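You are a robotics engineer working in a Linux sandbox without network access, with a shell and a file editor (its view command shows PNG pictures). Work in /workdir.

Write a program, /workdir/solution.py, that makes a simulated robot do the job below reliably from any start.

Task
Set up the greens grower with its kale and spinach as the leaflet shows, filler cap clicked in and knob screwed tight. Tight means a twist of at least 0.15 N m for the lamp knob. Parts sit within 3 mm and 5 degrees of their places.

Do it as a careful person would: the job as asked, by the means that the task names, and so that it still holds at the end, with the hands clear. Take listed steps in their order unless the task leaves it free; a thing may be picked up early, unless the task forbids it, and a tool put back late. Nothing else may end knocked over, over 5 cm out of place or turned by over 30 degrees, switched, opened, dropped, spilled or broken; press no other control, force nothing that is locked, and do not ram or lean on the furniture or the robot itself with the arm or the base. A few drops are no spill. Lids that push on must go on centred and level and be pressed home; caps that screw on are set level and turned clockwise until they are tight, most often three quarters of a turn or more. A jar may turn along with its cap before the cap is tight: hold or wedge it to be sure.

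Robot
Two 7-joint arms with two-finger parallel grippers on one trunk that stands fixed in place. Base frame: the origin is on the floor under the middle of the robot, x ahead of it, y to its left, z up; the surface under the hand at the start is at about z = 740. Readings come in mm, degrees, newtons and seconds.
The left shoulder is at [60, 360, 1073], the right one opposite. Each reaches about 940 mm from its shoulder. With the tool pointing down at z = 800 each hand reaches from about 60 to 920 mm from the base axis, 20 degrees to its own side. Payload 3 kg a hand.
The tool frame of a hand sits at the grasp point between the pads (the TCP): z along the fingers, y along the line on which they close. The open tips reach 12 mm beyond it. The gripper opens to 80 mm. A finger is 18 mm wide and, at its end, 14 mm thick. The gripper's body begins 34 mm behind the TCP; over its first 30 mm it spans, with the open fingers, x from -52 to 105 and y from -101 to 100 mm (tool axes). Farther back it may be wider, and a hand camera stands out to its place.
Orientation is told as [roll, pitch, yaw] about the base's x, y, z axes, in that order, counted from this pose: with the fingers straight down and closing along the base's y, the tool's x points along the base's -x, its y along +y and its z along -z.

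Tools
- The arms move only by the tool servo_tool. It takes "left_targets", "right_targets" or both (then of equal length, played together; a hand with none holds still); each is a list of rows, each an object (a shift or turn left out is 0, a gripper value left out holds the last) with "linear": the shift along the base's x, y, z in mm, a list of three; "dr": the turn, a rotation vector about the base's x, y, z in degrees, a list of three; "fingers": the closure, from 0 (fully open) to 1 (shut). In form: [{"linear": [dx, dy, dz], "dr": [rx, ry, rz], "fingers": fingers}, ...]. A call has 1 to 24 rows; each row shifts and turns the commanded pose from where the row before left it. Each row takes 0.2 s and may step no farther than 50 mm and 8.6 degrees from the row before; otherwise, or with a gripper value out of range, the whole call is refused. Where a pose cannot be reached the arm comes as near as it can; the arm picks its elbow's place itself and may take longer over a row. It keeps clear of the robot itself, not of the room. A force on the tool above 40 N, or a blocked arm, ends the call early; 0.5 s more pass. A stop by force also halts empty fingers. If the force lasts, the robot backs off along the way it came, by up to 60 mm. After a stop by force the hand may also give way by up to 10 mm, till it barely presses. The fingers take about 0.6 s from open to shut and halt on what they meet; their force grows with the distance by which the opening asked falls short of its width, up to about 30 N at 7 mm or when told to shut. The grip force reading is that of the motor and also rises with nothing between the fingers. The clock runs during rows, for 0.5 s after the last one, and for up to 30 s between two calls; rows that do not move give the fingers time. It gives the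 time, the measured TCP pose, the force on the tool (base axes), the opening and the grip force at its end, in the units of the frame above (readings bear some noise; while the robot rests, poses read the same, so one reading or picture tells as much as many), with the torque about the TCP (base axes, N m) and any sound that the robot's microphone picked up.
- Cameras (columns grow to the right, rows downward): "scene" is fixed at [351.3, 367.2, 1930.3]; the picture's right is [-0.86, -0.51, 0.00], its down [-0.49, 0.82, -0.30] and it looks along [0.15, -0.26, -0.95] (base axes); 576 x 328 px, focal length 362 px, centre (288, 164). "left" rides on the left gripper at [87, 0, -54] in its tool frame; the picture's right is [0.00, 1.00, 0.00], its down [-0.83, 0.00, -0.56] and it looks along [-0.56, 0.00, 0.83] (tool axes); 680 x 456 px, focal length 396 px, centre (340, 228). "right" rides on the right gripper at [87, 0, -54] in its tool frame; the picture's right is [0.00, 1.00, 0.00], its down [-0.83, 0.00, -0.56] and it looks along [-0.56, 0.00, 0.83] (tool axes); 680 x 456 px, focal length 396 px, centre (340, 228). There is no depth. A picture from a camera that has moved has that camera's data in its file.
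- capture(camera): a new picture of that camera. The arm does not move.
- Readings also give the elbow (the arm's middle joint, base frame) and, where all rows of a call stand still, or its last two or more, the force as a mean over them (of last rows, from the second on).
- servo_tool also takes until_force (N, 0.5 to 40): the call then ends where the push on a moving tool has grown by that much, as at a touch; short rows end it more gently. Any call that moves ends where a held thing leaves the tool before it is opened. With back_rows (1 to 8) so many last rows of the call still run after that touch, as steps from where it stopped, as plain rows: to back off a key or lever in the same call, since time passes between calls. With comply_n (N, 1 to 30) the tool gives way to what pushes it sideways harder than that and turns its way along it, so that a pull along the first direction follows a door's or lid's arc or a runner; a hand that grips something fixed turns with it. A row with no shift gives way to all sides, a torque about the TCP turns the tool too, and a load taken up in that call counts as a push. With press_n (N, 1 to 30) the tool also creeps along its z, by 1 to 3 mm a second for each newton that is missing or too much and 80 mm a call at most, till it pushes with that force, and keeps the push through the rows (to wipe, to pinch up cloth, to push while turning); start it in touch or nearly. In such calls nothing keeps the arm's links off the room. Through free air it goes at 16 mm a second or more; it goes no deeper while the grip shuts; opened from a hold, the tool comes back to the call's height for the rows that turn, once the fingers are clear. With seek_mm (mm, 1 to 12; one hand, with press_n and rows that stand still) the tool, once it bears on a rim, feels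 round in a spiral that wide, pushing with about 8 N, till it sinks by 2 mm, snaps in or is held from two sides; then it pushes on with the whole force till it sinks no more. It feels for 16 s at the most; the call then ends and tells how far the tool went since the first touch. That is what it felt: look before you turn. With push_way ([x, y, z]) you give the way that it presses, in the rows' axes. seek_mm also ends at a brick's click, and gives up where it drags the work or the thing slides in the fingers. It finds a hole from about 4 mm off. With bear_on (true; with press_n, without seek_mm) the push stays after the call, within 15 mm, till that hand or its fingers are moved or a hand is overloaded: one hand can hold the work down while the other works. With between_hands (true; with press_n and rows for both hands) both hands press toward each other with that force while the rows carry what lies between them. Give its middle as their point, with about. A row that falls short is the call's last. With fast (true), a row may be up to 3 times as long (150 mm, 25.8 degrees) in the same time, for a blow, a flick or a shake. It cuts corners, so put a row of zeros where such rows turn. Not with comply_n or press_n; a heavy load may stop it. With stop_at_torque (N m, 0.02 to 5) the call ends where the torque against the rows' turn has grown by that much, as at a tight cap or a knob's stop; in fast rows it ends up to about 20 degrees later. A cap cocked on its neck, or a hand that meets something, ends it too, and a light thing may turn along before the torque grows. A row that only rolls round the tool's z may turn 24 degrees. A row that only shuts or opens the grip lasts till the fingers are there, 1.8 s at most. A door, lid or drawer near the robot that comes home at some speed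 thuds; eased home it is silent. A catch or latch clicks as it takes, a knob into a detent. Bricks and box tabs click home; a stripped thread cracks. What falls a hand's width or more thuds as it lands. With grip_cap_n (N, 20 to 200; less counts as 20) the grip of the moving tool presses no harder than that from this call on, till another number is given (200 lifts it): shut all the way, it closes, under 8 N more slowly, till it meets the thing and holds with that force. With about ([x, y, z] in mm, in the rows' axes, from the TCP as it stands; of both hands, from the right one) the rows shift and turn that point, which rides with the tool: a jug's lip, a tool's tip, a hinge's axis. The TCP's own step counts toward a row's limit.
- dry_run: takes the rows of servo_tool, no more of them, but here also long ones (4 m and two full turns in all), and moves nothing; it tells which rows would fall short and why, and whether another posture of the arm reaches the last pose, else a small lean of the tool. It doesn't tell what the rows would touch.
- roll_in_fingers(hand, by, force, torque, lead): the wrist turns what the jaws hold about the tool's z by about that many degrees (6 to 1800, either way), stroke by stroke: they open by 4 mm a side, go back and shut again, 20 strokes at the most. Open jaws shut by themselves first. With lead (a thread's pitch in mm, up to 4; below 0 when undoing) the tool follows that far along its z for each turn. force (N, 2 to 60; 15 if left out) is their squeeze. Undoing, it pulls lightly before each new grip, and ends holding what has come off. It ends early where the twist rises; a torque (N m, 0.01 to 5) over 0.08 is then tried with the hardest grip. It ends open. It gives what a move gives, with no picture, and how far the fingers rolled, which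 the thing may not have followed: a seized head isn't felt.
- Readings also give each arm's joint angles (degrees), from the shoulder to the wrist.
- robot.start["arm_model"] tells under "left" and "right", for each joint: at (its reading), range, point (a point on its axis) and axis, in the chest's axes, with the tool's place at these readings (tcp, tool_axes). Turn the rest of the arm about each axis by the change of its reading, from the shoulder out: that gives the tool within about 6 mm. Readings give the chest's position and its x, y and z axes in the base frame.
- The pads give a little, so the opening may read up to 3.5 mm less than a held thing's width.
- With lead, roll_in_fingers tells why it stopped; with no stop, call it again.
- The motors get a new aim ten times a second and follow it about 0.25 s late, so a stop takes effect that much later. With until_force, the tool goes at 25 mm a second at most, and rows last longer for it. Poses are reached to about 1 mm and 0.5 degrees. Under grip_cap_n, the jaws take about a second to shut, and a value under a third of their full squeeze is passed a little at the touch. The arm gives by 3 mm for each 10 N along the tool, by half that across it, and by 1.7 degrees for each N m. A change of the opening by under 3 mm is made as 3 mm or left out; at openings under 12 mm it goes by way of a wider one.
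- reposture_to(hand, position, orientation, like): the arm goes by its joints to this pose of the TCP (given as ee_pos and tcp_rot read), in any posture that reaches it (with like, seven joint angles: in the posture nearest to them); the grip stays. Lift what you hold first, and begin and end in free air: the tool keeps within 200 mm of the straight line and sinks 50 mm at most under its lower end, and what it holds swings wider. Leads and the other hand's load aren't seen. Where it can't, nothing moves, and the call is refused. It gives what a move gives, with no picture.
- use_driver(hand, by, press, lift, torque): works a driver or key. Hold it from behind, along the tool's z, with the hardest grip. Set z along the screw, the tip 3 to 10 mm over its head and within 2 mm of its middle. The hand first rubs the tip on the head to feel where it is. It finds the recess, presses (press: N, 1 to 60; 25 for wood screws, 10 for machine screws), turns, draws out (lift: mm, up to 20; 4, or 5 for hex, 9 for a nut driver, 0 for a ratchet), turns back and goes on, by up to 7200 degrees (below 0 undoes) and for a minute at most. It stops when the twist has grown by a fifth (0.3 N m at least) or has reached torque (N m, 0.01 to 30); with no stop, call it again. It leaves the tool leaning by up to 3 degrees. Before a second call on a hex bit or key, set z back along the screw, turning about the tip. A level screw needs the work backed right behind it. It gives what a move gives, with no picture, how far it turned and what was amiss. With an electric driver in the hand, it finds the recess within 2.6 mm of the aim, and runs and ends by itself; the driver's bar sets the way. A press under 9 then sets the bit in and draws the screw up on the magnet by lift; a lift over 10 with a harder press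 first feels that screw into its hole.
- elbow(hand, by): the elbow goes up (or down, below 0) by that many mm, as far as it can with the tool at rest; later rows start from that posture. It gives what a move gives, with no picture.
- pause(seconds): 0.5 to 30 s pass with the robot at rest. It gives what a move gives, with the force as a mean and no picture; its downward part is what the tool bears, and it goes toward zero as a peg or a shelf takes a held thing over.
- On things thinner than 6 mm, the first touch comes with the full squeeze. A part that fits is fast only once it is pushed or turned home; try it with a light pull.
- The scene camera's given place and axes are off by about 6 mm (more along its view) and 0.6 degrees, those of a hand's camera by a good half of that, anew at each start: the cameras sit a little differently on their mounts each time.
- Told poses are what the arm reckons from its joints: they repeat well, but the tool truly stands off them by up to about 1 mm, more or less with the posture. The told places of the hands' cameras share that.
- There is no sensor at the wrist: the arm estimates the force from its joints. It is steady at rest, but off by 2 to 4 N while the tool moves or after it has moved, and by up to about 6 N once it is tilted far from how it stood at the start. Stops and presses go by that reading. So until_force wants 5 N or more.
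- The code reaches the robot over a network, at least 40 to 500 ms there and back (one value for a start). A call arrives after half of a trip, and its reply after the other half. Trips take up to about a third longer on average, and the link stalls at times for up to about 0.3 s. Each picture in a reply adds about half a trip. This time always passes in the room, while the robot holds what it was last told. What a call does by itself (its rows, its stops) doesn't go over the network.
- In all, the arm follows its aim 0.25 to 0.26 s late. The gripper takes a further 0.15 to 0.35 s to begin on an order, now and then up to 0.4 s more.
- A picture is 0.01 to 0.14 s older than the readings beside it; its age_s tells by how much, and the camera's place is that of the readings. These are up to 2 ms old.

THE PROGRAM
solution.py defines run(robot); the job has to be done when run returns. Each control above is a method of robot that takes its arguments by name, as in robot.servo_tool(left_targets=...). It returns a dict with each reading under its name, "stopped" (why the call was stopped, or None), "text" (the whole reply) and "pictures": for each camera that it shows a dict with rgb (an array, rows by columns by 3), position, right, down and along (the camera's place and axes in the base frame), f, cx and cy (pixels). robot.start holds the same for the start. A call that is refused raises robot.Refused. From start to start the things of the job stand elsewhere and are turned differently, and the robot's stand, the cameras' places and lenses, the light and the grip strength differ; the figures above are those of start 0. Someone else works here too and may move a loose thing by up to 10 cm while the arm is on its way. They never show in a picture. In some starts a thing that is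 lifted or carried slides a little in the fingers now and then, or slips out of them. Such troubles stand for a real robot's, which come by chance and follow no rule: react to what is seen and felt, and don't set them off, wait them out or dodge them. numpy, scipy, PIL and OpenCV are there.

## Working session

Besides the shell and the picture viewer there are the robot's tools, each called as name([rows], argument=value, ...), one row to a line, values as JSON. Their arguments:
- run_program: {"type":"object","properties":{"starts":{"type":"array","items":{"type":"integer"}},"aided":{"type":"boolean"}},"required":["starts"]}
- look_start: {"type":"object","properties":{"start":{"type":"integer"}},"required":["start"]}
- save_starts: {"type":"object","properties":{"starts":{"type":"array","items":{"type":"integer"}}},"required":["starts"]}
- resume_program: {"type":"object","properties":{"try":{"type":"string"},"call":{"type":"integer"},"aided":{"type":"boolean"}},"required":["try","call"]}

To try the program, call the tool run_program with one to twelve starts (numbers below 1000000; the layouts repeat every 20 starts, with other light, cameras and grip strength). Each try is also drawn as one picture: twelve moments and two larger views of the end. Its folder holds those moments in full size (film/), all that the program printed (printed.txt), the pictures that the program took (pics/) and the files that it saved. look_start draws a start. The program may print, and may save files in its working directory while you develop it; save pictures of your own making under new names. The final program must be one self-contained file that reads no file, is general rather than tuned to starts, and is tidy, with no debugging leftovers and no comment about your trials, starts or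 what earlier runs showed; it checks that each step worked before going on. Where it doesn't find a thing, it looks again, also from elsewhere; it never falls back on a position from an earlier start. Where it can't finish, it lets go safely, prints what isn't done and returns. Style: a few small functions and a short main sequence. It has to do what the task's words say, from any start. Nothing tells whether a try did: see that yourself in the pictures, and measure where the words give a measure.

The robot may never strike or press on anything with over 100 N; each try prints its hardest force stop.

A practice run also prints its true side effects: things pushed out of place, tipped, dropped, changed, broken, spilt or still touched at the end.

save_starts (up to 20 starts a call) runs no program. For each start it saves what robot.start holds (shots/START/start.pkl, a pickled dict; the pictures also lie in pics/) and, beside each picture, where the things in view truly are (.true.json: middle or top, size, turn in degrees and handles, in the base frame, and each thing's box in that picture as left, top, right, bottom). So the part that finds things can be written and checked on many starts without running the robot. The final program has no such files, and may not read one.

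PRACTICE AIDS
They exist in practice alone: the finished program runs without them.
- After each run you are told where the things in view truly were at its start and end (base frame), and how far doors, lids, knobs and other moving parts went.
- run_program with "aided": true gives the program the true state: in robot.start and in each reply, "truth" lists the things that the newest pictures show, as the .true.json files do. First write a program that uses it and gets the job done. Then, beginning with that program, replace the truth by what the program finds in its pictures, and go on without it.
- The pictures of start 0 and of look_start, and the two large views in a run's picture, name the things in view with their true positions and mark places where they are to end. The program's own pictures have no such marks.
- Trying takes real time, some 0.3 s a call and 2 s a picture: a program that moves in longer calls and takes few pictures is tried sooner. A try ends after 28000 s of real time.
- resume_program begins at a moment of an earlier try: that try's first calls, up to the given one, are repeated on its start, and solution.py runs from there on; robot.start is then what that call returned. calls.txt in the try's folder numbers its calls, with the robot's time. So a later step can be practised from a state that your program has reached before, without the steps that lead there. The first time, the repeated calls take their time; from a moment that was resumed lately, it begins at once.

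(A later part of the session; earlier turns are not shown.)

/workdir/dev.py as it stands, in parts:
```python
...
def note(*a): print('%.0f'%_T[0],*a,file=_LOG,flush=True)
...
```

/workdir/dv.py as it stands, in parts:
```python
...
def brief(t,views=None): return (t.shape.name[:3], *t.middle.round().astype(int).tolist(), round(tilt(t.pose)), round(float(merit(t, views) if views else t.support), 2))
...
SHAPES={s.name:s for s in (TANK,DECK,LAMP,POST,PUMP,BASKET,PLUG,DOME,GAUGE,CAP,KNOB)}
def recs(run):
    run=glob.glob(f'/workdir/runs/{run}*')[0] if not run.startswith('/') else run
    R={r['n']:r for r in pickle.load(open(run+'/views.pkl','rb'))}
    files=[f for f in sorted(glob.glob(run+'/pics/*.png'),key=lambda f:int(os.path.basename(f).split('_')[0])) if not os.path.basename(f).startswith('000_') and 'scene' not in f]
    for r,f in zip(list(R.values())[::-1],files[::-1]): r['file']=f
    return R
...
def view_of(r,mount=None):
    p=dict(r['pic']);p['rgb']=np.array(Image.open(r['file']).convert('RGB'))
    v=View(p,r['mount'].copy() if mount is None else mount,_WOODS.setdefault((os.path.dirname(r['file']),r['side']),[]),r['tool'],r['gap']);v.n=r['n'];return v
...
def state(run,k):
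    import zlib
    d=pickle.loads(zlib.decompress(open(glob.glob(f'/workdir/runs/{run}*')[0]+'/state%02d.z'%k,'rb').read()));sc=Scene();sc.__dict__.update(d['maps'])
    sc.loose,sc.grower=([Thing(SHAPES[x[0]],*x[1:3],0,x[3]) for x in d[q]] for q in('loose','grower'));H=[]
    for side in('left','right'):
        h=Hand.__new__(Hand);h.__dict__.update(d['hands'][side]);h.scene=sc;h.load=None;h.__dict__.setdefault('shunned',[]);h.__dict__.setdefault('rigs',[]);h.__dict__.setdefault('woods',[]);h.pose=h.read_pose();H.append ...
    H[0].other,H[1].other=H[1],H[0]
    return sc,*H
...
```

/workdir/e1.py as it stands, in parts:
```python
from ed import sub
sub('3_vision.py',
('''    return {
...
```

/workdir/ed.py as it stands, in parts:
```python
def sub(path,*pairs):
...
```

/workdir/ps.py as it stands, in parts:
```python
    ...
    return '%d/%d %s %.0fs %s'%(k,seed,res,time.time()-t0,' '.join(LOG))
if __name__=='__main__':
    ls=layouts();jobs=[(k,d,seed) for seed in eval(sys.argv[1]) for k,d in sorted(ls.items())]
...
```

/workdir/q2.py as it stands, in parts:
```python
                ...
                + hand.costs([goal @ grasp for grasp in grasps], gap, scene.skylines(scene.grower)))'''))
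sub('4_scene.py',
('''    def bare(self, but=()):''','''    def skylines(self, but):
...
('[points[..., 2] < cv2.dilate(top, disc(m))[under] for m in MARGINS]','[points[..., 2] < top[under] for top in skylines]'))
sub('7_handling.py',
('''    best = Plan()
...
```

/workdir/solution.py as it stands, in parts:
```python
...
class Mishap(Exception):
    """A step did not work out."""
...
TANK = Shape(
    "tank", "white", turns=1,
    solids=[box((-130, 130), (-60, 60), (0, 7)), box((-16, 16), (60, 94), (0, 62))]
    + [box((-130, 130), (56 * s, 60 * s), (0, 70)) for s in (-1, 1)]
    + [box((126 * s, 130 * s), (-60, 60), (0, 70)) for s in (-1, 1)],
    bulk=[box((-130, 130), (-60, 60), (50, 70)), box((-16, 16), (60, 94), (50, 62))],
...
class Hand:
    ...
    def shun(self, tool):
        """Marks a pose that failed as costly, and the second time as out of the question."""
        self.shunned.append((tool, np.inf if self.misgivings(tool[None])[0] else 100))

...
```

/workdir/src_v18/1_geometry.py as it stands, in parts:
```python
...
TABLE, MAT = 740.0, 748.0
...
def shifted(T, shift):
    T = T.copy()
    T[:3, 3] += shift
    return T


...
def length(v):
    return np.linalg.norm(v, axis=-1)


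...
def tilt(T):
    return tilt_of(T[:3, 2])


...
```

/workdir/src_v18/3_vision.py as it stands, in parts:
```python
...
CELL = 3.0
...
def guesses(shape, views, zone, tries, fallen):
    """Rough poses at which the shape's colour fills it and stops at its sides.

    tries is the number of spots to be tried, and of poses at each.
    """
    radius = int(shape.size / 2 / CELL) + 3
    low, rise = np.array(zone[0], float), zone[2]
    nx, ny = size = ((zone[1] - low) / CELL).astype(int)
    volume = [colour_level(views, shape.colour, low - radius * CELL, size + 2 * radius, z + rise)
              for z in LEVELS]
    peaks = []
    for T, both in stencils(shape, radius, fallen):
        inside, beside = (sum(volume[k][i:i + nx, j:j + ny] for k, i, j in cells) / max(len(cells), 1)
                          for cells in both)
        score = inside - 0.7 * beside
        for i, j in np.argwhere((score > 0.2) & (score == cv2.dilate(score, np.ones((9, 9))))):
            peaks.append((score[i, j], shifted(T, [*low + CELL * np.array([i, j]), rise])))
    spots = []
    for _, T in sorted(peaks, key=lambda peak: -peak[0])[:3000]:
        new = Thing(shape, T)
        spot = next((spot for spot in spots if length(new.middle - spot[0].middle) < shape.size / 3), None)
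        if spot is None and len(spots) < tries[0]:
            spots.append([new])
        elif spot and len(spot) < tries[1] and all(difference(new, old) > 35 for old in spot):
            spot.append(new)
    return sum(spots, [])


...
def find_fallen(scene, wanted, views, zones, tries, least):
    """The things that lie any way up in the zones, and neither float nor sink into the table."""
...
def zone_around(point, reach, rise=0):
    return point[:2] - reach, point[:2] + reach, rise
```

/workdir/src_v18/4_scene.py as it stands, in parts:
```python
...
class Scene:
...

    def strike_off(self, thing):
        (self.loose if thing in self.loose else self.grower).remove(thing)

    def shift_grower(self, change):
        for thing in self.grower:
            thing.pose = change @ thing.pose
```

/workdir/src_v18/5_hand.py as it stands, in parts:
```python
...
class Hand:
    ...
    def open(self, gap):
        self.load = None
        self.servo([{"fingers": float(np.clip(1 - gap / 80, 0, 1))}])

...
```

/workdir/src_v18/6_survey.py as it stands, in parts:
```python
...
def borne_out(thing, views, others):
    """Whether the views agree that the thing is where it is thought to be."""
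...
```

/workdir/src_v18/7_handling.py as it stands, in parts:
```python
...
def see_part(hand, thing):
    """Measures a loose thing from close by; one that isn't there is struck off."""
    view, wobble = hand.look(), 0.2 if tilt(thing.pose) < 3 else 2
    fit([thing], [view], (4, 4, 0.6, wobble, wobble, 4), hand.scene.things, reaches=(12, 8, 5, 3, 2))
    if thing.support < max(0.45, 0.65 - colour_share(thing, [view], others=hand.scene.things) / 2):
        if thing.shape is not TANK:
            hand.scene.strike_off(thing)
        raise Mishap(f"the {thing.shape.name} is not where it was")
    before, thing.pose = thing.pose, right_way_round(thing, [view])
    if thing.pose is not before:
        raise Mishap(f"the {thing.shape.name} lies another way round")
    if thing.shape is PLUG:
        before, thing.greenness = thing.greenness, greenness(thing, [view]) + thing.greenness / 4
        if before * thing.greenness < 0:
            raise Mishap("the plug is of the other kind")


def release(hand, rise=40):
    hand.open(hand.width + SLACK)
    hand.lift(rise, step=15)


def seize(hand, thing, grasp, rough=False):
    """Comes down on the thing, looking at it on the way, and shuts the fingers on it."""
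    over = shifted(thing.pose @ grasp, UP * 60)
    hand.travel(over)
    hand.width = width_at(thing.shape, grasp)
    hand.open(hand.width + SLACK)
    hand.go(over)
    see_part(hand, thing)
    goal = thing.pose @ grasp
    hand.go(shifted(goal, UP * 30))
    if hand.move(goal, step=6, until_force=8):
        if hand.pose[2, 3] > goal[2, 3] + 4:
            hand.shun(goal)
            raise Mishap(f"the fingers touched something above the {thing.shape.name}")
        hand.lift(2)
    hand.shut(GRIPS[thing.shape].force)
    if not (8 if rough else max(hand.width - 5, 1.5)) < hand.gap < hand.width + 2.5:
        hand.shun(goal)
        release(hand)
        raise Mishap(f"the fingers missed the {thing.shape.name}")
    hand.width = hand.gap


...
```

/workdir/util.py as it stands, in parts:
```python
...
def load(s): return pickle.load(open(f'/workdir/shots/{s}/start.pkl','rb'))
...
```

```bash
cd /workdir; cat > r2.py <<'E'
import sys,re,multiprocessing as mp
from dv import *
import dv
N3={s.name[:3]:s for s in SHAPES.values()}
def events():
    out=[]
    for f in sorted(glob.glob('runs/0[234]*/log.txt')):
        run=f.split('/')[1]
        if not os.path.exists(f'runs/{run}/views.pkl'): continue
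        caps=[];st=None;cnt=0
        for l in open(f):
            m=re.search(r'#(\d+) capture',l)
            if m: caps.append(int(m[1]))
            m=re.search(r' (?:STEP|RECOVER) (\d+) ',l)
            if m: st=int(m[1])
            m=re.search(r" inspect \('(...)', (-?\d+), (-?\d+), (-?\d+).*?\) (\[.*)",l)
            if m and cnt<6 and len(caps)>=3:
                cnt+=1;out.append((run,st,caps[-3:],m[1],[int(x) for x in m.groups()[1:4]],m[5]))
    return out
def setup(e):
    run,st,caps,name,at,old=e
    R=recs(run);views=[view_of(R[n]) for n in caps]
    for v in views: v.mount=views[-1].mount if R[v.n]['side']==R[caps[-1]]['side'] else v.mount
    fs=sorted(glob.glob(f'runs/{run}/state*.z'))
    if st is None: st=int(re.search(r'state(\d+)',fs[0])[1])
    sc,_,_=state(run,st);fresh=Scene()
    for k,v in fresh.__dict__.items(): sc.__dict__.setdefault(k,v)
    sh=N3[name];at=np.array(at,float)
    sc.loose=[t for t in sc.loose if not(t.shape is sh and (length(t.middle-at)<30 or not borne_out(t,views,sc.things)))]
    return sc,sh,at,views
def job(e):
    try:
        sc,sh,at,views=setup(e)
        rise=max(0,at[2]-26-MAT) if at[2]>790 else 0
        f=find_fallen(sc,{sh:1},views,[zone_around(at,20+sh.size/2,rise)],(3,5 if sh.size>150 else 20),.36)
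        return e,[(brief(t,views),t.pose) for t in f]
    except Exception as x: return e,[(repr(x),None)]
if __name__=='__main__':
    cv2.setNumThreads(1)
    with mp.Pool(2) as p: res=p.map(job,events(),1)
    pickle.dump(res,open(sys.argv[1],'wb'))
    print(len(res))
E
export OMP_NUM_THREADS=1 OPENBLAS_NUM_THREADS=1; time python3 r2.py cache/insp_old.pkl; python3 - <<'E'
import pickle
for e,r in pickle.load(open('/workdir/cache/insp_old.pkl','rb')): print(e[0],e[2][-1],e[5][:48],[x[0] for x in r])
E
```

```text
104
021_start88 73 [] [('pum', 469, -9, 763, 0, 0.75)]
021_start88 229 [] [('pum', 469, -9, 763, 0, 0.72)]
021_start88 351 [] [('pum', 470, -9, 763, 0, 0.7)]
021_start88 415 [] [('pum', 469, -9, 763, 1, 0.6)]
022_start108 79 [('pum', 467, -15, 763, 0, 0.6)] [('pum', 467, -15, 763, 0, 0.62)]
022_start108 102 [('pum', 468, -14, 763, 0, 0.68)] [('pum', 468, -14, 763, 0, 0.7)]
022_start108 125 [('pum', 468, -14, 763, 0, 0.69)] [('pum', 468, -14, 763, 0, 0.72)]
022_start108 148 [('pum', 468, -13, 763, 0, 0.76)] [('pum', 468, -13, 763, 0, 0.78)]
022_start108 309 [('plu', 442, -41, 751, 86, 0.96, -0.07)] [('plu', 442, -41, 751, 86, 0.96)]
022_start108 585 [('pos', 560, 479, 763, 90, 0.91)] [('pos', 560, 479, 763, 90, 0.9)]
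022_start71 183 [('bas', 421, -40, 767, 10, 0.74)] [('bas', 421, -42, 767, 18, 0.6)]
022_start71 396 [('fil', 444, -14, 750, 0, 0.64)] [('fil', 444, -14, 750, 0, 0.65)]
022_start71 418 [('fil', 482, -100, 750, 0, 0.68)] [('fil', 482, -100, 750, 0, 0.69)]
022_start72 352 [('plu', 351, 117, 751, 85, 0.99, 0.34)] [('plu', 351, 117, 751, 85, 1.0)]
022_start72 378 [('plu', 336, 116, 751, 88, 0.99, 0.33)] [('plu', 336, 116, 751, 88, 0.98)]
022_start73 426 [('kno', 344, 121, 750, 0, 0.79)] [('kno', 344, 121, 750, 0, 0.84)]
022_start74 80 [('dec', 673, 330, 765, 0, 0.62)] [('dec', 673, 330, 765, 0, 0.62)]
022_start75 73 [('pum', 403, -3, 763, 0, 0.83)] [('pum', 403, -2, 763, 0, 0.87)]
022_start75 470 [('kno', 775, -169, 758, 0, 0.92)] [('kno', 775, -169, 758, 0, 0.89)]
022_start76 56 [('bas', 375, -90, 766, 0, 0.94)] [('bas', 375, -90, 766, 0, 0.94)]
022_start76 78 [('pum', 707, 32, 771, 0, 0.74)] [('pum', 707, 32, 771, 0, 0.78)]
022_start76 343 [('plu', 351, -2, 751, 85, 0.95, 0.34)] [('plu', 351, -2, 751, 85, 0.95)]
022_start77 89 [('pum', 375, 102, 763, 0, 0.78)] [('pum', 375, 102, 763, 0, 0.81)]
022_start77 116 [('pum', 376, 101, 763, 0, 0.76)] [('pum', 376, 101, 763, 0, 0.78)]
022_start77 474 [('pos', 505, 440, 763, 90, 0.79)] [('pos', 505, 440, 763, 90, 0.8)]
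022_start77 494 [('pos', 505, 440, 762, 90, 0.82)] [('pos', 505, 440, 762, 90, 0.83)]
022_start77 544 [('pos', 504, 439, 763, 90, 0.83)] [('pos', 504, 439, 763, 90, 0.83)]
022_start77 564 [('pos', 504, 439, 763, 90, 0.82)] [('pos', 504, 439, 763, 90, 0.82)]
023_start72 303 [('plu', 352, 117, 751, 88, 1.0, 0.32)] [('plu', 352, 117, 751, 88, 0.98)]
026_start77 480 [('pos', 394, -88, 748, 90, 0.85)] [('pos', 394, -88, 748, 90, 0.85)]
027_start81 41 [('lam', 550, 351, 760, 0, 0.96)] [('lam', 550, 351, 760, 0, 0.96)]
027_start81 393 [('pos', 361, -104, 748, 90, 0.85)] [('pos', 361, -104, 748, 90, 0.85)]
027_start83 111 [('dec', 779, 420, 765, 0, 0.66)] [('dec', 779, 420, 765, 0, 0.66)]
027_start83 435 [('pos', 554, 425, 760, 84, 0.85)] [('pos', 554, 425, 760, 84, 0.85)]
027_start83 461 [('pos', 468, 208, 748, 90, 0.77)] [('pos', 468, 208, 748, 90, 0.76)]
027_start83 514 [('lam', 655, 421, 760, 0, 0.97)] [('lam', 655, 421, 760, 0, 0.97)]
027_start84 64 [('pum', 582, 9, 775, 13, 0.74)] [('pum', 582, 9, 775, 13, 0.73)]
027_start85 431 [('lam', 698, 422, 760, 0, 0.97)] [('lam', 698, 422, 760, 0, 0.97)]
032_start111 183 [('bas', 419, -38, 766, 0, 0.88)] [('bas', 419, -38, 766, 0, 0.9)]
032_start111 396 [('fil', 443, -13, 750, 0, 0.63)] [('fil', 443, -13, 750, 0, 0.64)]
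033_start111 586 [] []
033_start111 602 [] []
033_start111 622 [] []
033_start111 662 [] []
033_start111 668 [] []
033_start111 684 [] []
034_start111 470 [('dom', 524, 140, 840, 22, 0.72)] []
034_start111 496 [('dom', 537, 154, 839, 23, 0.71)] []
034_start111 519 [('dom', 443, -11, 758, 0, 0.85)] [('dom', 443, -11, 758, 0, 0.85)]
035_start121 154 [('bas', 497, -393, 766, 78, 0.74)] [('bas', 497, -393, 766, 78, 0.74)]
035_start121 425 [('pos', 360, -105, 748, 90, 0.83)] [('pos', 360, -105, 748, 90, 0.82)]
035_start123 89 [('pum', 457, -61, 763, 0, 0.92)] [('pum', 457, -61, 763, 0, 0.91)]
035_start123 254 [('plu', 667, -223, 781, 0, 0.82, -0.53)] [('plu', 667, -223, 781, 0, 0.82)]
035_start123 376 [('dom', 500, -328, 763, 90, 0.47)] [('dom', 500, -328, 763, 90, 0.47)]
035_start123 398 [('dom', 499, -327, 765, 90, 0.42)] [('dom', 499, -327, 764, 90, 0.42)]
035_start123 420 [('dom', 500, -327, 763, 90, 0.46)] [('dom', 500, -327, 763, 90, 0.47)]
035_start123 442 [('dom', 500, -327, 763, 90, 0.47)] [('dom', 500, -327, 763, 90, 0.47)]
035_start131 374 [('fil', 446, -14, 750, 0, 0.64)] [('fil', 446, -14, 750, 0, 0.65)]
035_start131 458 [('lam', 638, 479, 760, 0, 0.96)] [('lam', 638, 479, 760, 0, 0.96)]
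036_start123 376 [('dom', 500, -327, 763, 90, 0.47)] [('dom', 500, -327, 763, 90, 0.47)]
036_start123 425 [('dom', 458, -61, 758, 0, 0.94)] [('dom', 458, -61, 758, 0, 0.94)]
037_start126 132 [('bas', 503, -202, 774, 0, 0.86)] [('bas', 503, -202, 774, 0, 0.87)]
037_start126 287 [('plu', 358, 289, 752, 85, 0.93, 0.33)] [('plu', 358, 289, 752, 85, 0.93)]
037_start127 105 [('pum', 386, 50, 763, 0, 0.91)] [('pum', 386, 50, 763, 0, 0.91)]
037_start127 156 [('pum', 386, 99, 763, 0, 0.78)] [('pum', 386, 99, 763, 0, 0.77)]
037_start127 502 [('pos', 400, -82, 748, 90, 0.77)] [('pos', 400, -82, 748, 90, 0.77)]
037_start128 74 [('pum', 798, -32, 765, 92, 0.77)] [('pum', 798, -31, 765, 92, 0.77)]
037_start128 96 [('pum', 469, -10, 757, 90, 0.81)] [('pum', 469, -10, 757, 90, 0.8)]
037_start129 252 [('dom', 697, -147, 766, 0, 0.91)] [('dom', 697, -147, 766, 0, 0.91)]
038_start128 73 [('pum', 468, -12, 763, 0, 0.92)] [('pum', 468, -12, 763, 0, 0.92)]
038_start128 124 [('pum', 420, -23, 763, 0, 0.88)] [('pum', 420, -23, 763, 0, 0.87)]
038_start128 290 [('plu', 661, 42, 751, 88, 0.84, -0.1)] [('plu', 661, 42, 752, 86, 0.86)]
038_start128 306 [('plu', 661, 41, 751, 88, 0.78, -0.11)] [('plu', 661, 41, 751, 88, 0.78)]
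038_start128 322 [('plu', 661, 42, 751, 87, 0.78, -0.11)] [('plu', 661, 42, 751, 87, 0.79)]
038_start128 338 [('plu', 661, 42, 751, 86, 0.82, -0.13)] [('plu', 661, 42, 751, 86, 0.81)]
038_start130 56 [('pum', 751, -160, 771, 1, 0.75)] [('pum', 751, -160, 771, 0, 0.81)]
038_start130 83 [('pum', 755, -150, 771, 0, 0.84)] [('pum', 755, -150, 771, 0, 0.86)]
038_start132 373 [('fil', 658, -146, 758, 0, 0.9)] [('fil', 658, -146, 758, 0, 0.9)]
038_start133 442 [('kno', 398, -54, 750, 0, 0.76)] [('kno', 398, -54, 750, 0, 0.84)]
038_start134 231 [('plu', 634, -375, 760, 86, 0.85, 0.2)] [('plu', 634, -375, 760, 87, 0.84)]
038_start134 272 [('plu', 361, -13, 751, 87, 0.96, 0.31)] [('plu', 361, -12, 752, 86, 0.94)]
038_start135 73 [('pum', 410, 18, 763, 0, 0.88)] [('pum', 410, 18, 763, 0, 0.82)]
038_start135 212 [('bas', 355, -218, 766, 13, 0.69)] [('bas', 355, -219, 767, 16, 0.69)]
039_start128 290 [('plu', 661, 42, 751, 88, 0.81, -0.12)] [('plu', 661, 42, 751, 88, 0.81)]
039_start128 391 [('plu', 439, -52, 751, 87, 0.95, 0.25)] [('plu', 439, -52, 751, 87, 0.94)]
040_start136 72 [('pum', 706, 31, 771, 0, 0.76)] [('pum', 706, 31, 771, 0, 0.76)]
040_start137 73 [('pum', 401, -41, 763, 0, 0.94)] [('pum', 401, -41, 763, 0, 0.92)]
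040_start137 401 [('fil', 728, -78, 758, 0, 0.83)] [('fil', 728, -78, 758, 0, 0.81)]
040_start138 140 [('bas', 603, 83, 824, 25, 0.49)] [('bas', 604, 87, 827, 56, 0.86)]
040_start138 162 [('bas', 604, 87, 827, 56, 0.87)] [('bas', 604, 87, 827, 56, 0.88)]
040_start143 118 [('bas', 620, -96, 774, 0, 0.87)] [('bas', 620, -96, 774, 0, 0.87)]
040_start143 413 [('pos', 454, -162, 748, 90, 0.81)] [('pos', 454, -162, 748, 90, 0.81)]
040_start146 292 [('dom', 636, 26, 766, 0, 0.89)] [('dom', 636, 26, 766, 0, 0.89)]
040_start148 89 [('pum', 464, -5, 763, 0, 0.89)] [('pum', 464, -5, 763, 0, 0.87)]
040_start148 296 [('plu', 441, -15, 751, 86, 0.95, 0.28)] [('plu', 441, -15, 751, 86, 0.95)]
041_start146 401 [('gau', 574, -91, 756, 85, 0.84)] [('gau', 574, -91, 756, 86, 0.83)]
041_start146 479 [] []
041_start146 499 [] [('gau', 577, 214, 795, 9, 0.53)]
041_start146 515 [] []
041_start146 531 [] []
041_start146 551 [] []
044_start146 401 [('gau', 574, -93, 756, 86, 0.83)] [('gau', 574, -93, 756, 86, 0.83)]
044_start146 423 [('gau', 383, 57, 748, 85, 0.84)] [('gau', 383, 57, 748, 85, 0.84)]
045_start146 401 [('gau', 576, -93, 756, 86, 0.84)] [('gau', 576, -93, 756, 86, 0.84)]
real	1m50.522s
user	3m36.059s
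sys	0m0.519s
```

```bash
cd /workdir; python3 - <<'E'
from ed import sub
sub('3_vision.py',('''            peaks.append((score[i, j], shifted(T, [*low + CELL * np.array([i, j]), rise])))
''','''            peaks.append((score[i, j] + usual, shifted(T, [*low + CELL * np.array([i, j]), rise])))
'''),('''        score = inside - 0.7 * beside
''','''        score, usual = inside - 0.7 * beside, 0.15 * (round(tilt(T)) in shape.leans)
'''))
E
cat > r3.py <<'E'
import pickle,sys,numpy as np
A,B=(pickle.load(open(f,'rb')) for f in sys.argv[1:3])
for (e,a),(_,b) in zip(A,B):
    x,y=[i[0] for i in a],[i[0] for i in b]
    if len(x)!=len(y) or x and (np.abs(np.array(x[0][1:4])-y[0][1:4]).max()>1 or abs(x[0][4]-y[0][4])>3 or abs(x[0][5]-y[0][5])>.05): print(e[0],e[2][-1],x,y)
E
export OMP_NUM_THREADS=1 OPENBLAS_NUM_THREADS=1; python3 r1.py | tail -11; python3 r2.py cache/insp_A.pkl; python3 r3.py cache/insp_old.pkl cache/insp_A.pkl
```

```text
[47, 49, 52]
0.85 ('bas', 395, -144, 766, 0, 0.98) 740.4 0.87
0.82 ('bas', 395, -144, 766, 0, 0.99) 740.3 0.87
0.44 ('bas', 403, -140, 769, 42, 0.59) 742.2 0.82
0.42 ('bas', 397, -148, 772, 129, 0.55) 741.4 0.83
0.39 ('bas', 393, -142, 781, 152, 0.51) 750.0 0.83
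0.38 ('bas', 396, -135, 769, 41, 0.53) 741.7 0.79
0.37 ('bas', 403, -139, 771, 50, 0.48) 745.2 0.78
0.37 ('bas', 393, -141, 777, 145, 0.47) 745.1 0.8
[('bas', 395, -144, 766, 0, 1.0)]
true ('bas', 395, -144, 766, 0, 1.0) 0.8696662187576294 740.0752044804236
104
021_start88 415 [('pum', 469, -9, 763, 1, 0.6)] [('pum', 469, -9, 763, 0, 0.74)]
022_start71 183 [('bas', 421, -42, 767, 18, 0.6)] [('bas', 420, -37, 766, 0, 0.81)]
038_start135 212 [('bas', 355, -219, 767, 16, 0.69)] [('bas', 351, -218, 766, 0, 0.87)]
041_start146 499 [('gau', 577, 214, 795, 9, 0.53)] []
041_start146 531 [] [('gau', 581, 216, 794, 2, 0.52)]
```

```bash
cd /workdir; python3 - <<'E'
from ed import sub
sub('4_scene.py',('''    def strike_off(self, thing):
        (self.loose if thing in self.loose else self.grower).remove(thing)
''','''    def strike_off(self, thing):
        """Forgets where a thing is; the tank is kept, as find_grower follows it."""
        if thing.shape is not TANK:
            (self.loose if thing in self.loose else self.grower).remove(thing)
'''))
sub('7_handling.py',('''        if thing.shape is not TANK:
            hand.scene.strike_off(thing)
        raise Mishap(f"the {thing.shape.name} is not where it was")
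''','''        hand.scene.strike_off(thing)
        raise Mishap(f"the {thing.shape.name} is not where it was")
'''),('''        hand.shun(goal)
        release(hand)
''','''        hand.shun(goal)
        hand.scene.strike_off(thing)
        release(hand)
'''))
sub('3_vision.py',('''    tries is the number of spots to be tried, and of poses at each.
''','''    tries is the number of spots to be tried, and of poses at each; those in which it is laid out go first.
'''))
E
diff -r src_v18 src; cp -r src src_v19; ./build.sh final; awk 'length>120' solution.py; grep -c "note(" solution.py
```

```text
diff -r src_v18/3_vision.py src/3_vision.py
312c312
<     tries is the number of spots to be tried, and of poses at each.
---
>     tries is the number of spots to be tried, and of poses at each; those in which it is laid out go first.
323c323
<         score = inside - 0.7 * beside
---
>         score, usual = inside - 0.7 * beside, 0.15 * (round(tilt(T)) in shape.leans)
325c325
<             peaks.append((score[i, j], shifted(T, [*low + CELL * np.array([i, j]), rise])))
---
>             peaks.append((score[i, j] + usual, shifted(T, [*low + CELL * np.array([i, j]), rise])))
diff -r src_v18/4_scene.py src/4_scene.py
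116c116,118
<         (self.loose if thing in self.loose else self.grower).remove(thing)
---
>         """Forgets where a thing is; the tank is kept, as find_grower follows it."""
>         if thing.shape is not TANK:
>             (self.loose if thing in self.loose else self.grower).remove(thing)
diff -r src_v18/7_handling.py src/7_handling.py
117,118c117
<         if thing.shape is not TANK:
<             hand.scene.strike_off(thing)
---
>         hand.scene.strike_off(thing)
151a151
>         hand.scene.strike_off(thing)
0
```

run_program(starts=[155,156,157,158,159,169])

```text
start 155: the program ran to its end; ended at 1121 s after 502 calls; force stops 0; side effects: none; picture: runs/053_start155/film.png
truly, at the start (base frame, mm): grower tank middle [683.0, 110.0, 775.0], turned 91.0 degrees; water pump middle [752.0, -75.0, 771.0], turned 24.0 degrees; planting deck middle [721.0, 472.0, 765.0], turned -82.0 degrees; net basket middle [543.0, -82.0, 774.0], turned -90.0 degrees; kale plug middle [617.0, -226.0, 773.0], turned -90.0 degrees; clear dome middle [691.0, -82.0, 767.0], turned -90.0 degrees; net basket middle [543.0, -154.0, 774.0], turned -90.0 degrees; kale plug middle [617.0, -82.0, 773.0], turned -90.0 degrees; clear dome middle [691.0, -154.0, 767.0], turned -90.0 degrees; net basket middle [543.0, -226.0, 774.0], turned -90.0 degrees; spinach plug middle [563.0, -300.0, 773.0], turned 99.0 degrees; clear dome middle [691.0, -226.0, 767.0], turned -90.0 degrees; net basket middle [415.0, -235.0, 766.0], turned -46.0 degrees; spinach plug middle [604.0, -146.0, 773.0], turned -157.0 degrees; clear dome middle [691.0, -298.0, 767.0], turned -90.0 degrees; water gauge middle [763.0, -298.0, 784.0], turned -90.0 degrees
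truly, at the end (base frame, mm): grower tank middle [544.0, 111.0, 775.0], turned 91.0 degrees; planting deck middle [562.0, 112.0, 820.0], turned 91.0 degrees; kale plug middle [544.0, 81.0, 804.0], turned -48.0 degrees; clear dome middle [544.0, 81.0, 837.0], turned -52.0 degrees; net basket middle [545.0, 82.0, 801.0], turned -58.0 degrees; kale plug middle [544.0, 23.0, 804.0], turned -88.0 degrees; clear dome middle [546.0, 22.0, 837.0], turned -78.0 degrees; net basket middle [544.0, 142.0, 801.0], turned -58.0 degrees; clear dome middle [543.0, 201.0, 837.0], turned -51.0 degrees; spinach plug middle [544.0, 141.0, 804.0], turned -122.0 degrees; clear dome middle [543.0, 141.0, 837.0], turned -76.0 degrees; lamp post middle [485.0, 110.0, 863.0], turned -89.0 degrees; lamp hood middle [524.0, 110.0, 941.0], turned 89.0 degrees; lamp knob middle [488.0, 110.0, 964.0], turned -65.0 degrees; slate blue board middle [637.0, 460.0, 749.0], turned -82.0 degrees
Trying the dome again, as the dome slipped out.

start 156: the program ran to its end; ended at 1034 s after 515 calls; force stops 0; side effects: none; picture: runs/053_start156/film.png
truly, at the start (base frame, mm): grower tank middle [605.0, 210.0, 775.0], turned -90.0 degrees; water pump middle [707.0, 31.0, 771.0], turned -60.0 degrees; planting deck middle [678.0, 539.0, 765.0], turned -85.0 degrees; net basket middle [480.0, 22.0, 774.0], turned 37.0 degrees; kale plug middle [574.0, -170.0, 773.0], turned 146.0 degrees; clear dome middle [641.0, 18.0, 767.0], turned -90.0 degrees; net basket middle [482.0, -55.0, 774.0], turned -44.0 degrees; kale plug middle [581.0, 42.0, 773.0], turned -60.0 degrees; clear dome middle [641.0, -54.0, 767.0], turned -90.0 degrees; net basket middle [509.0,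 -167.0, 774.0], turned 115.0 degrees; spinach plug middle [782.0, -141.0, 751.0], turned -113.0 degrees; clear dome middle [641.0, -126.0, 767.0], turned -90.0 degrees; net basket middle [374.0, -91.0, 766.0], turned 77.0 degrees; spinach plug middle [563.0, -21.0, 773.0], turned 10.0 degrees; clear dome middle [641.0, -198.0, 767.0], turned -90.0 degrees; water gauge middle [713.0, -198.0, 784.0], turned -90.0 degrees
truly, at the end (base frame, mm): grower tank middle [474.0, 211.0, 775.0], turned -90.0 degrees; planting deck middle [456.0, 211.0, 820.0], turned -90.0 degrees; net basket middle [474.0, 181.0, 801.0], turned -34.0 degrees; kale plug middle [474.0, 240.0, 804.0], turned -51.0 degrees; clear dome middle [473.0, 240.0, 837.0], turned -80.0 degrees; net basket middle [474.0, 241.0, 801.0], turned 145.0 degrees; spinach plug middle [475.0, 121.0, 804.0], turned -84.0 degrees; clear dome middle [473.0, 121.0, 837.0], turned -51.0 degrees; spinach plug middle [473.0, 181.0, 804.0], turned 30.0 degrees; clear dome middle [473.0, 181.0, 837.0], turned -82.0 degrees; lamp post middle [532.0, 210.0, 863.0], turned 180.0 degrees; lamp hood middle [493.0, 211.0, 941.0], turned -92.0 degrees; filler cap middle [423.0, 131.0, 818.0], turned -109.0 degrees; lamp knob middle [530.0, 210.0, 964.0], turned -171.0 degrees; slate blue board middle [594.0, 532.0, 749.0], turned -85.0 degrees
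Trying the pump again, as the pump is not where it was.
Trying the basket again, as the basket is not where it was.

start 157: the program ran to its end; ended at 1330 s after 580 calls; force stops 0; side effects: none; picture: runs/053_start157/film.png
truly, at the start (base frame, mm): grower tank middle [667.0, 108.0, 775.0], turned 172.0 degrees; water pump middle [763.0, -82.0, 771.0], turned -90.0 degrees; planting deck middle [717.0, 422.0, 765.0], turned -94.0 degrees; net basket middle [543.0, -82.0, 774.0], turned -90.0 degrees; kale plug middle [639.0, -197.0, 773.0], turned 121.0 degrees; clear dome middle [674.0, -64.0, 767.0], turned -8.0 degrees; net basket middle [527.0, -162.0, 774.0], turned 16.0 degrees; kale plug middle [774.0, -24.0, 765.0], turned 100.0 degrees; clear dome middle [691.0, -154.0, 767.0], turned -90.0 degrees; net basket middle [543.0, -226.0, 774.0], turned -90.0 degrees; spinach plug middle [799.0, -369.0, 751.0], turned -8.0 degrees; clear dome middle [691.0, -226.0, 767.0], turned -90.0 degrees; net basket middle [481.0, -357.0, 758.0], turned 105.0 degrees; spinach plug middle [599.0, -140.0, 773.0], turned 83.0 degrees; clear dome middle [588.0, -311.0, 767.0], turned -173.0 degrees; water gauge middle [763.0, -298.0, 784.0], turned -90.0 degrees
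truly, at the end (base frame, mm): grower tank middle [590.0, 64.0, 775.0], turned 175.0 degrees; planting deck middle [592.0, 82.0, 820.0], turned 175.0 degrees; net basket middle [679.0, 56.0, 801.0], turned -83.0 degrees; kale plug middle [679.0, 56.0, 804.0], turned 145.0 degrees; clear dome middle [500.0, 73.0, 837.0], turned -54.0 degrees; net basket middle [560.0, 67.0, 801.0], turned 34.0 degrees; kale plug middle [619.0, 62.0, 804.0], turned 115.0 degrees; clear dome middle [619.0, 62.0, 837.0], turned -152.0 degrees; net basket middle [620.0, 62.0, 801.0], turned -73.0 degrees; spinach plug middle [499.0, 73.0, 804.0], turned 124.0 degrees; clear dome middle [560.0, 67.0, 837.0], turned -66.0 degrees; net basket middle [500.0, 72.0, 801.0], turned -49.0 degrees; spinach plug middle [560.0, 66.0, 804.0], turned 98.0 degrees; clear dome middle [679.0, 56.0, 837.0], turned -169.0 degrees; water gauge middle [675.0, 108.0, 795.0], turned -16.0 degrees; lamp post middle [584.0, 6.0, 863.0], turned 85.0 degrees
Trying the deck again, as the deck is not seen in its place.

start 158: the program ran to its end; ended at 1112 s after 485 calls; force stops 0; side effects: none; picture: runs/053_start158/film.png
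truly, at the start (base frame, mm): grower tank middle [602.0, 106.0, 775.0], turned 162.0 degrees; water pump middle [689.0, -85.0, 771.0], turned 55.0 degrees; planting deck middle [671.0, 400.0, 765.0], turned -89.0 degrees; net basket middle [493.0, -82.0, 774.0], turned -90.0 degrees; kale plug middle [547.0, -238.0, 773.0], turned -102.0 degrees; clear dome middle [617.0, -79.0, 767.0], turned 180.0 degrees; net basket middle [493.0, -154.0, 774.0], turned -90.0 degrees; kale plug middle [567.0, -82.0, 773.0], turned -90.0 degrees; clear dome middle [641.0, -154.0, 767.0], turned -90.0 degrees; net basket middle [471.0, -213.0, 774.0], turned -7.0 degrees; spinach plug middle [567.0, -298.0, 773.0], turned -90.0 degrees; clear dome middle [641.0, -226.0, 767.0], turned -90.0 degrees; net basket middle [379.0, -209.0, 766.0], turned -141.0 degrees; spinach plug middle [580.0, -154.0, 773.0], turned 112.0 degrees; clear dome middle [641.0, -298.0, 767.0], turned -90.0 degrees; water gauge middle [713.0, -298.0, 784.0], turned -90.0 degrees
truly, at the end (base frame, mm): grower tank middle [574.0, 89.0, 775.0], turned 162.0 degrees; planting deck middle [580.0, 106.0, 820.0], turned 162.0 degrees; kale plug middle [602.0, 79.0, 804.0], turned -78.0 degrees; clear dome middle [660.0, 61.0, 837.0], turned 151.0 degrees; net basket middle [603.0, 80.0, 801.0], turned -98.0 degrees; clear dome middle [603.0, 80.0, 837.0], turned -113.0 degrees; net basket middle [546.0, 98.0, 801.0], turned -3.0 degrees; clear dome middle [489.0, 117.0, 837.0], turned -80.0 degrees; net basket middle [489.0, 116.0, 801.0], turned -141.0 degrees; spinach plug middle [545.0, 99.0, 804.0], turned 129.0 degrees; clear dome middle [545.0, 97.0, 837.0], turned -109.0 degrees; lamp post middle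 [555.0, 33.0, 863.0], turned 72.0 degrees; lamp hood middle [567.0, 71.0, 941.0], turned 162.0 degrees; filler cap middle [514.0, 162.0, 818.0], turned -86.0 degrees; lamp knob middle [555.0, 36.0, 964.0], turned -30.0 degrees; slate blue board middle [586.0, 399.0, 749.0], turned -89.0 degrees
Trying the dome again, as the grower is not where it was.

start 159: the program ran to its end; ended at 1342 s after 724 calls; force stops 0; side effects: none; picture: runs/053_start159/film.png
truly, at the start (base frame, mm): grower tank middle [598.0, 27.0, 775.0], turned 12.0 degrees; water pump middle [763.0, -132.0, 771.0], turned -90.0 degrees; planting deck middle [716.0, 299.0, 765.0], turned -95.0 degrees; net basket middle [543.0, -132.0, 774.0], turned -90.0 degrees; kale plug middle [601.0, -298.0, 773.0], turned -157.0 degrees; clear dome middle [691.0, -132.0, 767.0], turned -90.0 degrees; net basket middle [543.0, -204.0, 774.0], turned -90.0 degrees; kale plug middle [613.0, -110.0, 773.0], turned 39.0 degrees; clear dome middle [670.0, -213.0, 767.0], turned -80.0 degrees; net basket middle [543.0, -276.0, 774.0], turned -90.0 degrees; spinach plug middle [600.0, -361.0, 773.0], turned -127.0 degrees; clear dome middle [682.0, -310.0, 767.0], turned 11.0 degrees; net basket middle [388.0, -160.0, 766.0], turned 45.0 degrees; spinach plug middle [595.0, -217.0, 773.0], turned 112.0 degrees; clear dome middle [676.0, -384.0, 767.0], turned -13.0 degrees; water gauge middle [763.0, -348.0, 784.0], turned -90.0 degrees
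truly, at the end (base frame, mm): grower tank middle [598.0, 27.0, 775.0], turned 12.0 degrees; planting deck middle [603.0, 10.0, 820.0], turned 12.0 degrees; net basket middle [628.0, 34.0, 801.0], turned -88.0 degrees; kale plug middle [511.0, 9.0, 804.0], turned -136.0 degrees; clear dome middle [687.0, 46.0, 837.0], turned -128.0 degrees; net basket middle [569.0, 22.0, 801.0], turned -58.0 degrees; kale plug middle [568.0, 22.0, 804.0], turned 23.0 degrees; clear dome middle [511.0, 9.0, 837.0], turned -58.0 degrees; net basket middle [511.0, 9.0, 801.0], turned -68.0 degrees; spinach plug middle [628.0, 33.0, 804.0], turned -96.0 degrees; clear dome middle [569.0, 22.0, 837.0], turned -26.0 degrees; net basket middle [687.0, 46.0, 801.0], turned 45.0 degrees; spinach plug middle [686.0, 45.0, 804.0], turned 128.0 degrees; clear dome middle [627.0, 34.0, 837.0], turned 17.0 degrees; water gauge middle [531.0, -39.0, 795.0], turned 2.0 degrees; lamp post middle [587.0, 84.0, 863.0], turned -78.0 degrees
Trying the post again, as the post does not go in.
Trying the post again, as the post does not go in.
Trying the post again, as the post does not go in.
Trying the post again, as the post does not go in.
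Trying the post again, as the post does not go in.

start 169: the program ran to its end; ended at 820 s after 437 calls; force stops 0; side effects: none; picture: runs/053_start169/film.png
truly, at the start (base frame, mm): grower tank middle [592.0, 73.0, 775.0], turned 6.0 degrees; water pump middle [713.0, -132.0, 771.0], turned -90.0 degrees; planting deck middle [680.0, 330.0, 765.0], turned -89.0 degrees; net basket middle [493.0, -132.0, 774.0], turned -90.0 degrees; kale plug middle [567.0, -276.0, 773.0], turned -90.0 degrees; clear dome middle [641.0, -132.0, 767.0], turned -90.0 degrees; net basket middle [493.0, -204.0, 774.0], turned -90.0 degrees; kale plug middle [572.0, -174.0, 773.0], turned 134.0 degrees; clear dome middle [641.0, -204.0, 767.0], turned -90.0 degrees; net basket middle [493.0, -276.0, 774.0], turned -90.0 degrees; spinach plug middle [588.0, -324.0, 773.0], turned -104.0 degrees; clear dome middle [641.0, -276.0, 767.0], turned -90.0 degrees; net basket middle [394.0, -144.0, 766.0], turned -57.0 degrees; spinach plug middle [548.0, -234.0, 773.0], turned -116.0 degrees; clear dome middle [641.0, -348.0, 767.0], turned -90.0 degrees; water gauge middle [713.0, -348.0, 784.0], turned -90.0 degrees
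truly, at the end (base frame, mm): grower tank middle [592.0, 73.0, 775.0], turned 6.0 degrees; planting deck middle [594.0, 56.0, 820.0], turned 6.0 degrees; kale plug middle [563.0, 70.0, 804.0], turned -24.0 degrees; clear dome middle [503.0, 64.0, 837.0], turned -85.0 degrees; net basket middle [563.0, 70.0, 801.0], turned -62.0 degrees; clear dome middle [562.0, 71.0, 837.0], turned -86.0 degrees; net basket middle [622.0, 77.0, 801.0], turned -55.0 degrees; spinach plug middle [622.0, 76.0, 804.0], turned -59.0 degrees; clear dome middle [681.0, 83.0, 837.0], turned -75.0 degrees; spinach plug middle [682.0, 82.0, 804.0], turned -108.0 degrees; clear dome middle [622.0, 77.0, 837.0], turned -85.0 degrees; lamp post middle [586.0, 131.0, 863.0], turned -84.0 degrees; lamp hood middle [590.0, 93.0, 941.0], turned 5.0 degrees; slate blue board middle [595.0, 328.0, 749.0], turned -89.0 degrees
```

```bash
cd /workdir && cat fin2.py && ls runs | tail -20 && python3 fin2.py 053_start
```

```text
import sys,glob,os
from PIL import Image,ImageDraw
ds=sorted(f for p in sys.argv[1:] for f in glob.glob(f'runs/{p}*'))
W=Image.new('RGB',(600*3,402*((len(ds)+2)//3)))
for i,d in enumerate(ds):
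    f=sorted(glob.glob(d+'/pics/*.png'),key=lambda f:int(os.path.basename(f).split('_')[0]))[-1]
    t=Image.open(f).convert('RGB').resize((600,402));ImageDraw.Draw(t).text((4,2),d,fill=(255,255,0));W.paste(t,(600*(i%3),402*(i//3)))
W.save('v/b.png')
046_start144
046_start145
046_start147
047_start140
048_start140
049_start140
050_start140
051_start149
051_start150
051_start151
051_start152
051_start153
051_start154
052_start149
053_start155
053_start156
053_start157
053_start158
053_start159
053_start169
```

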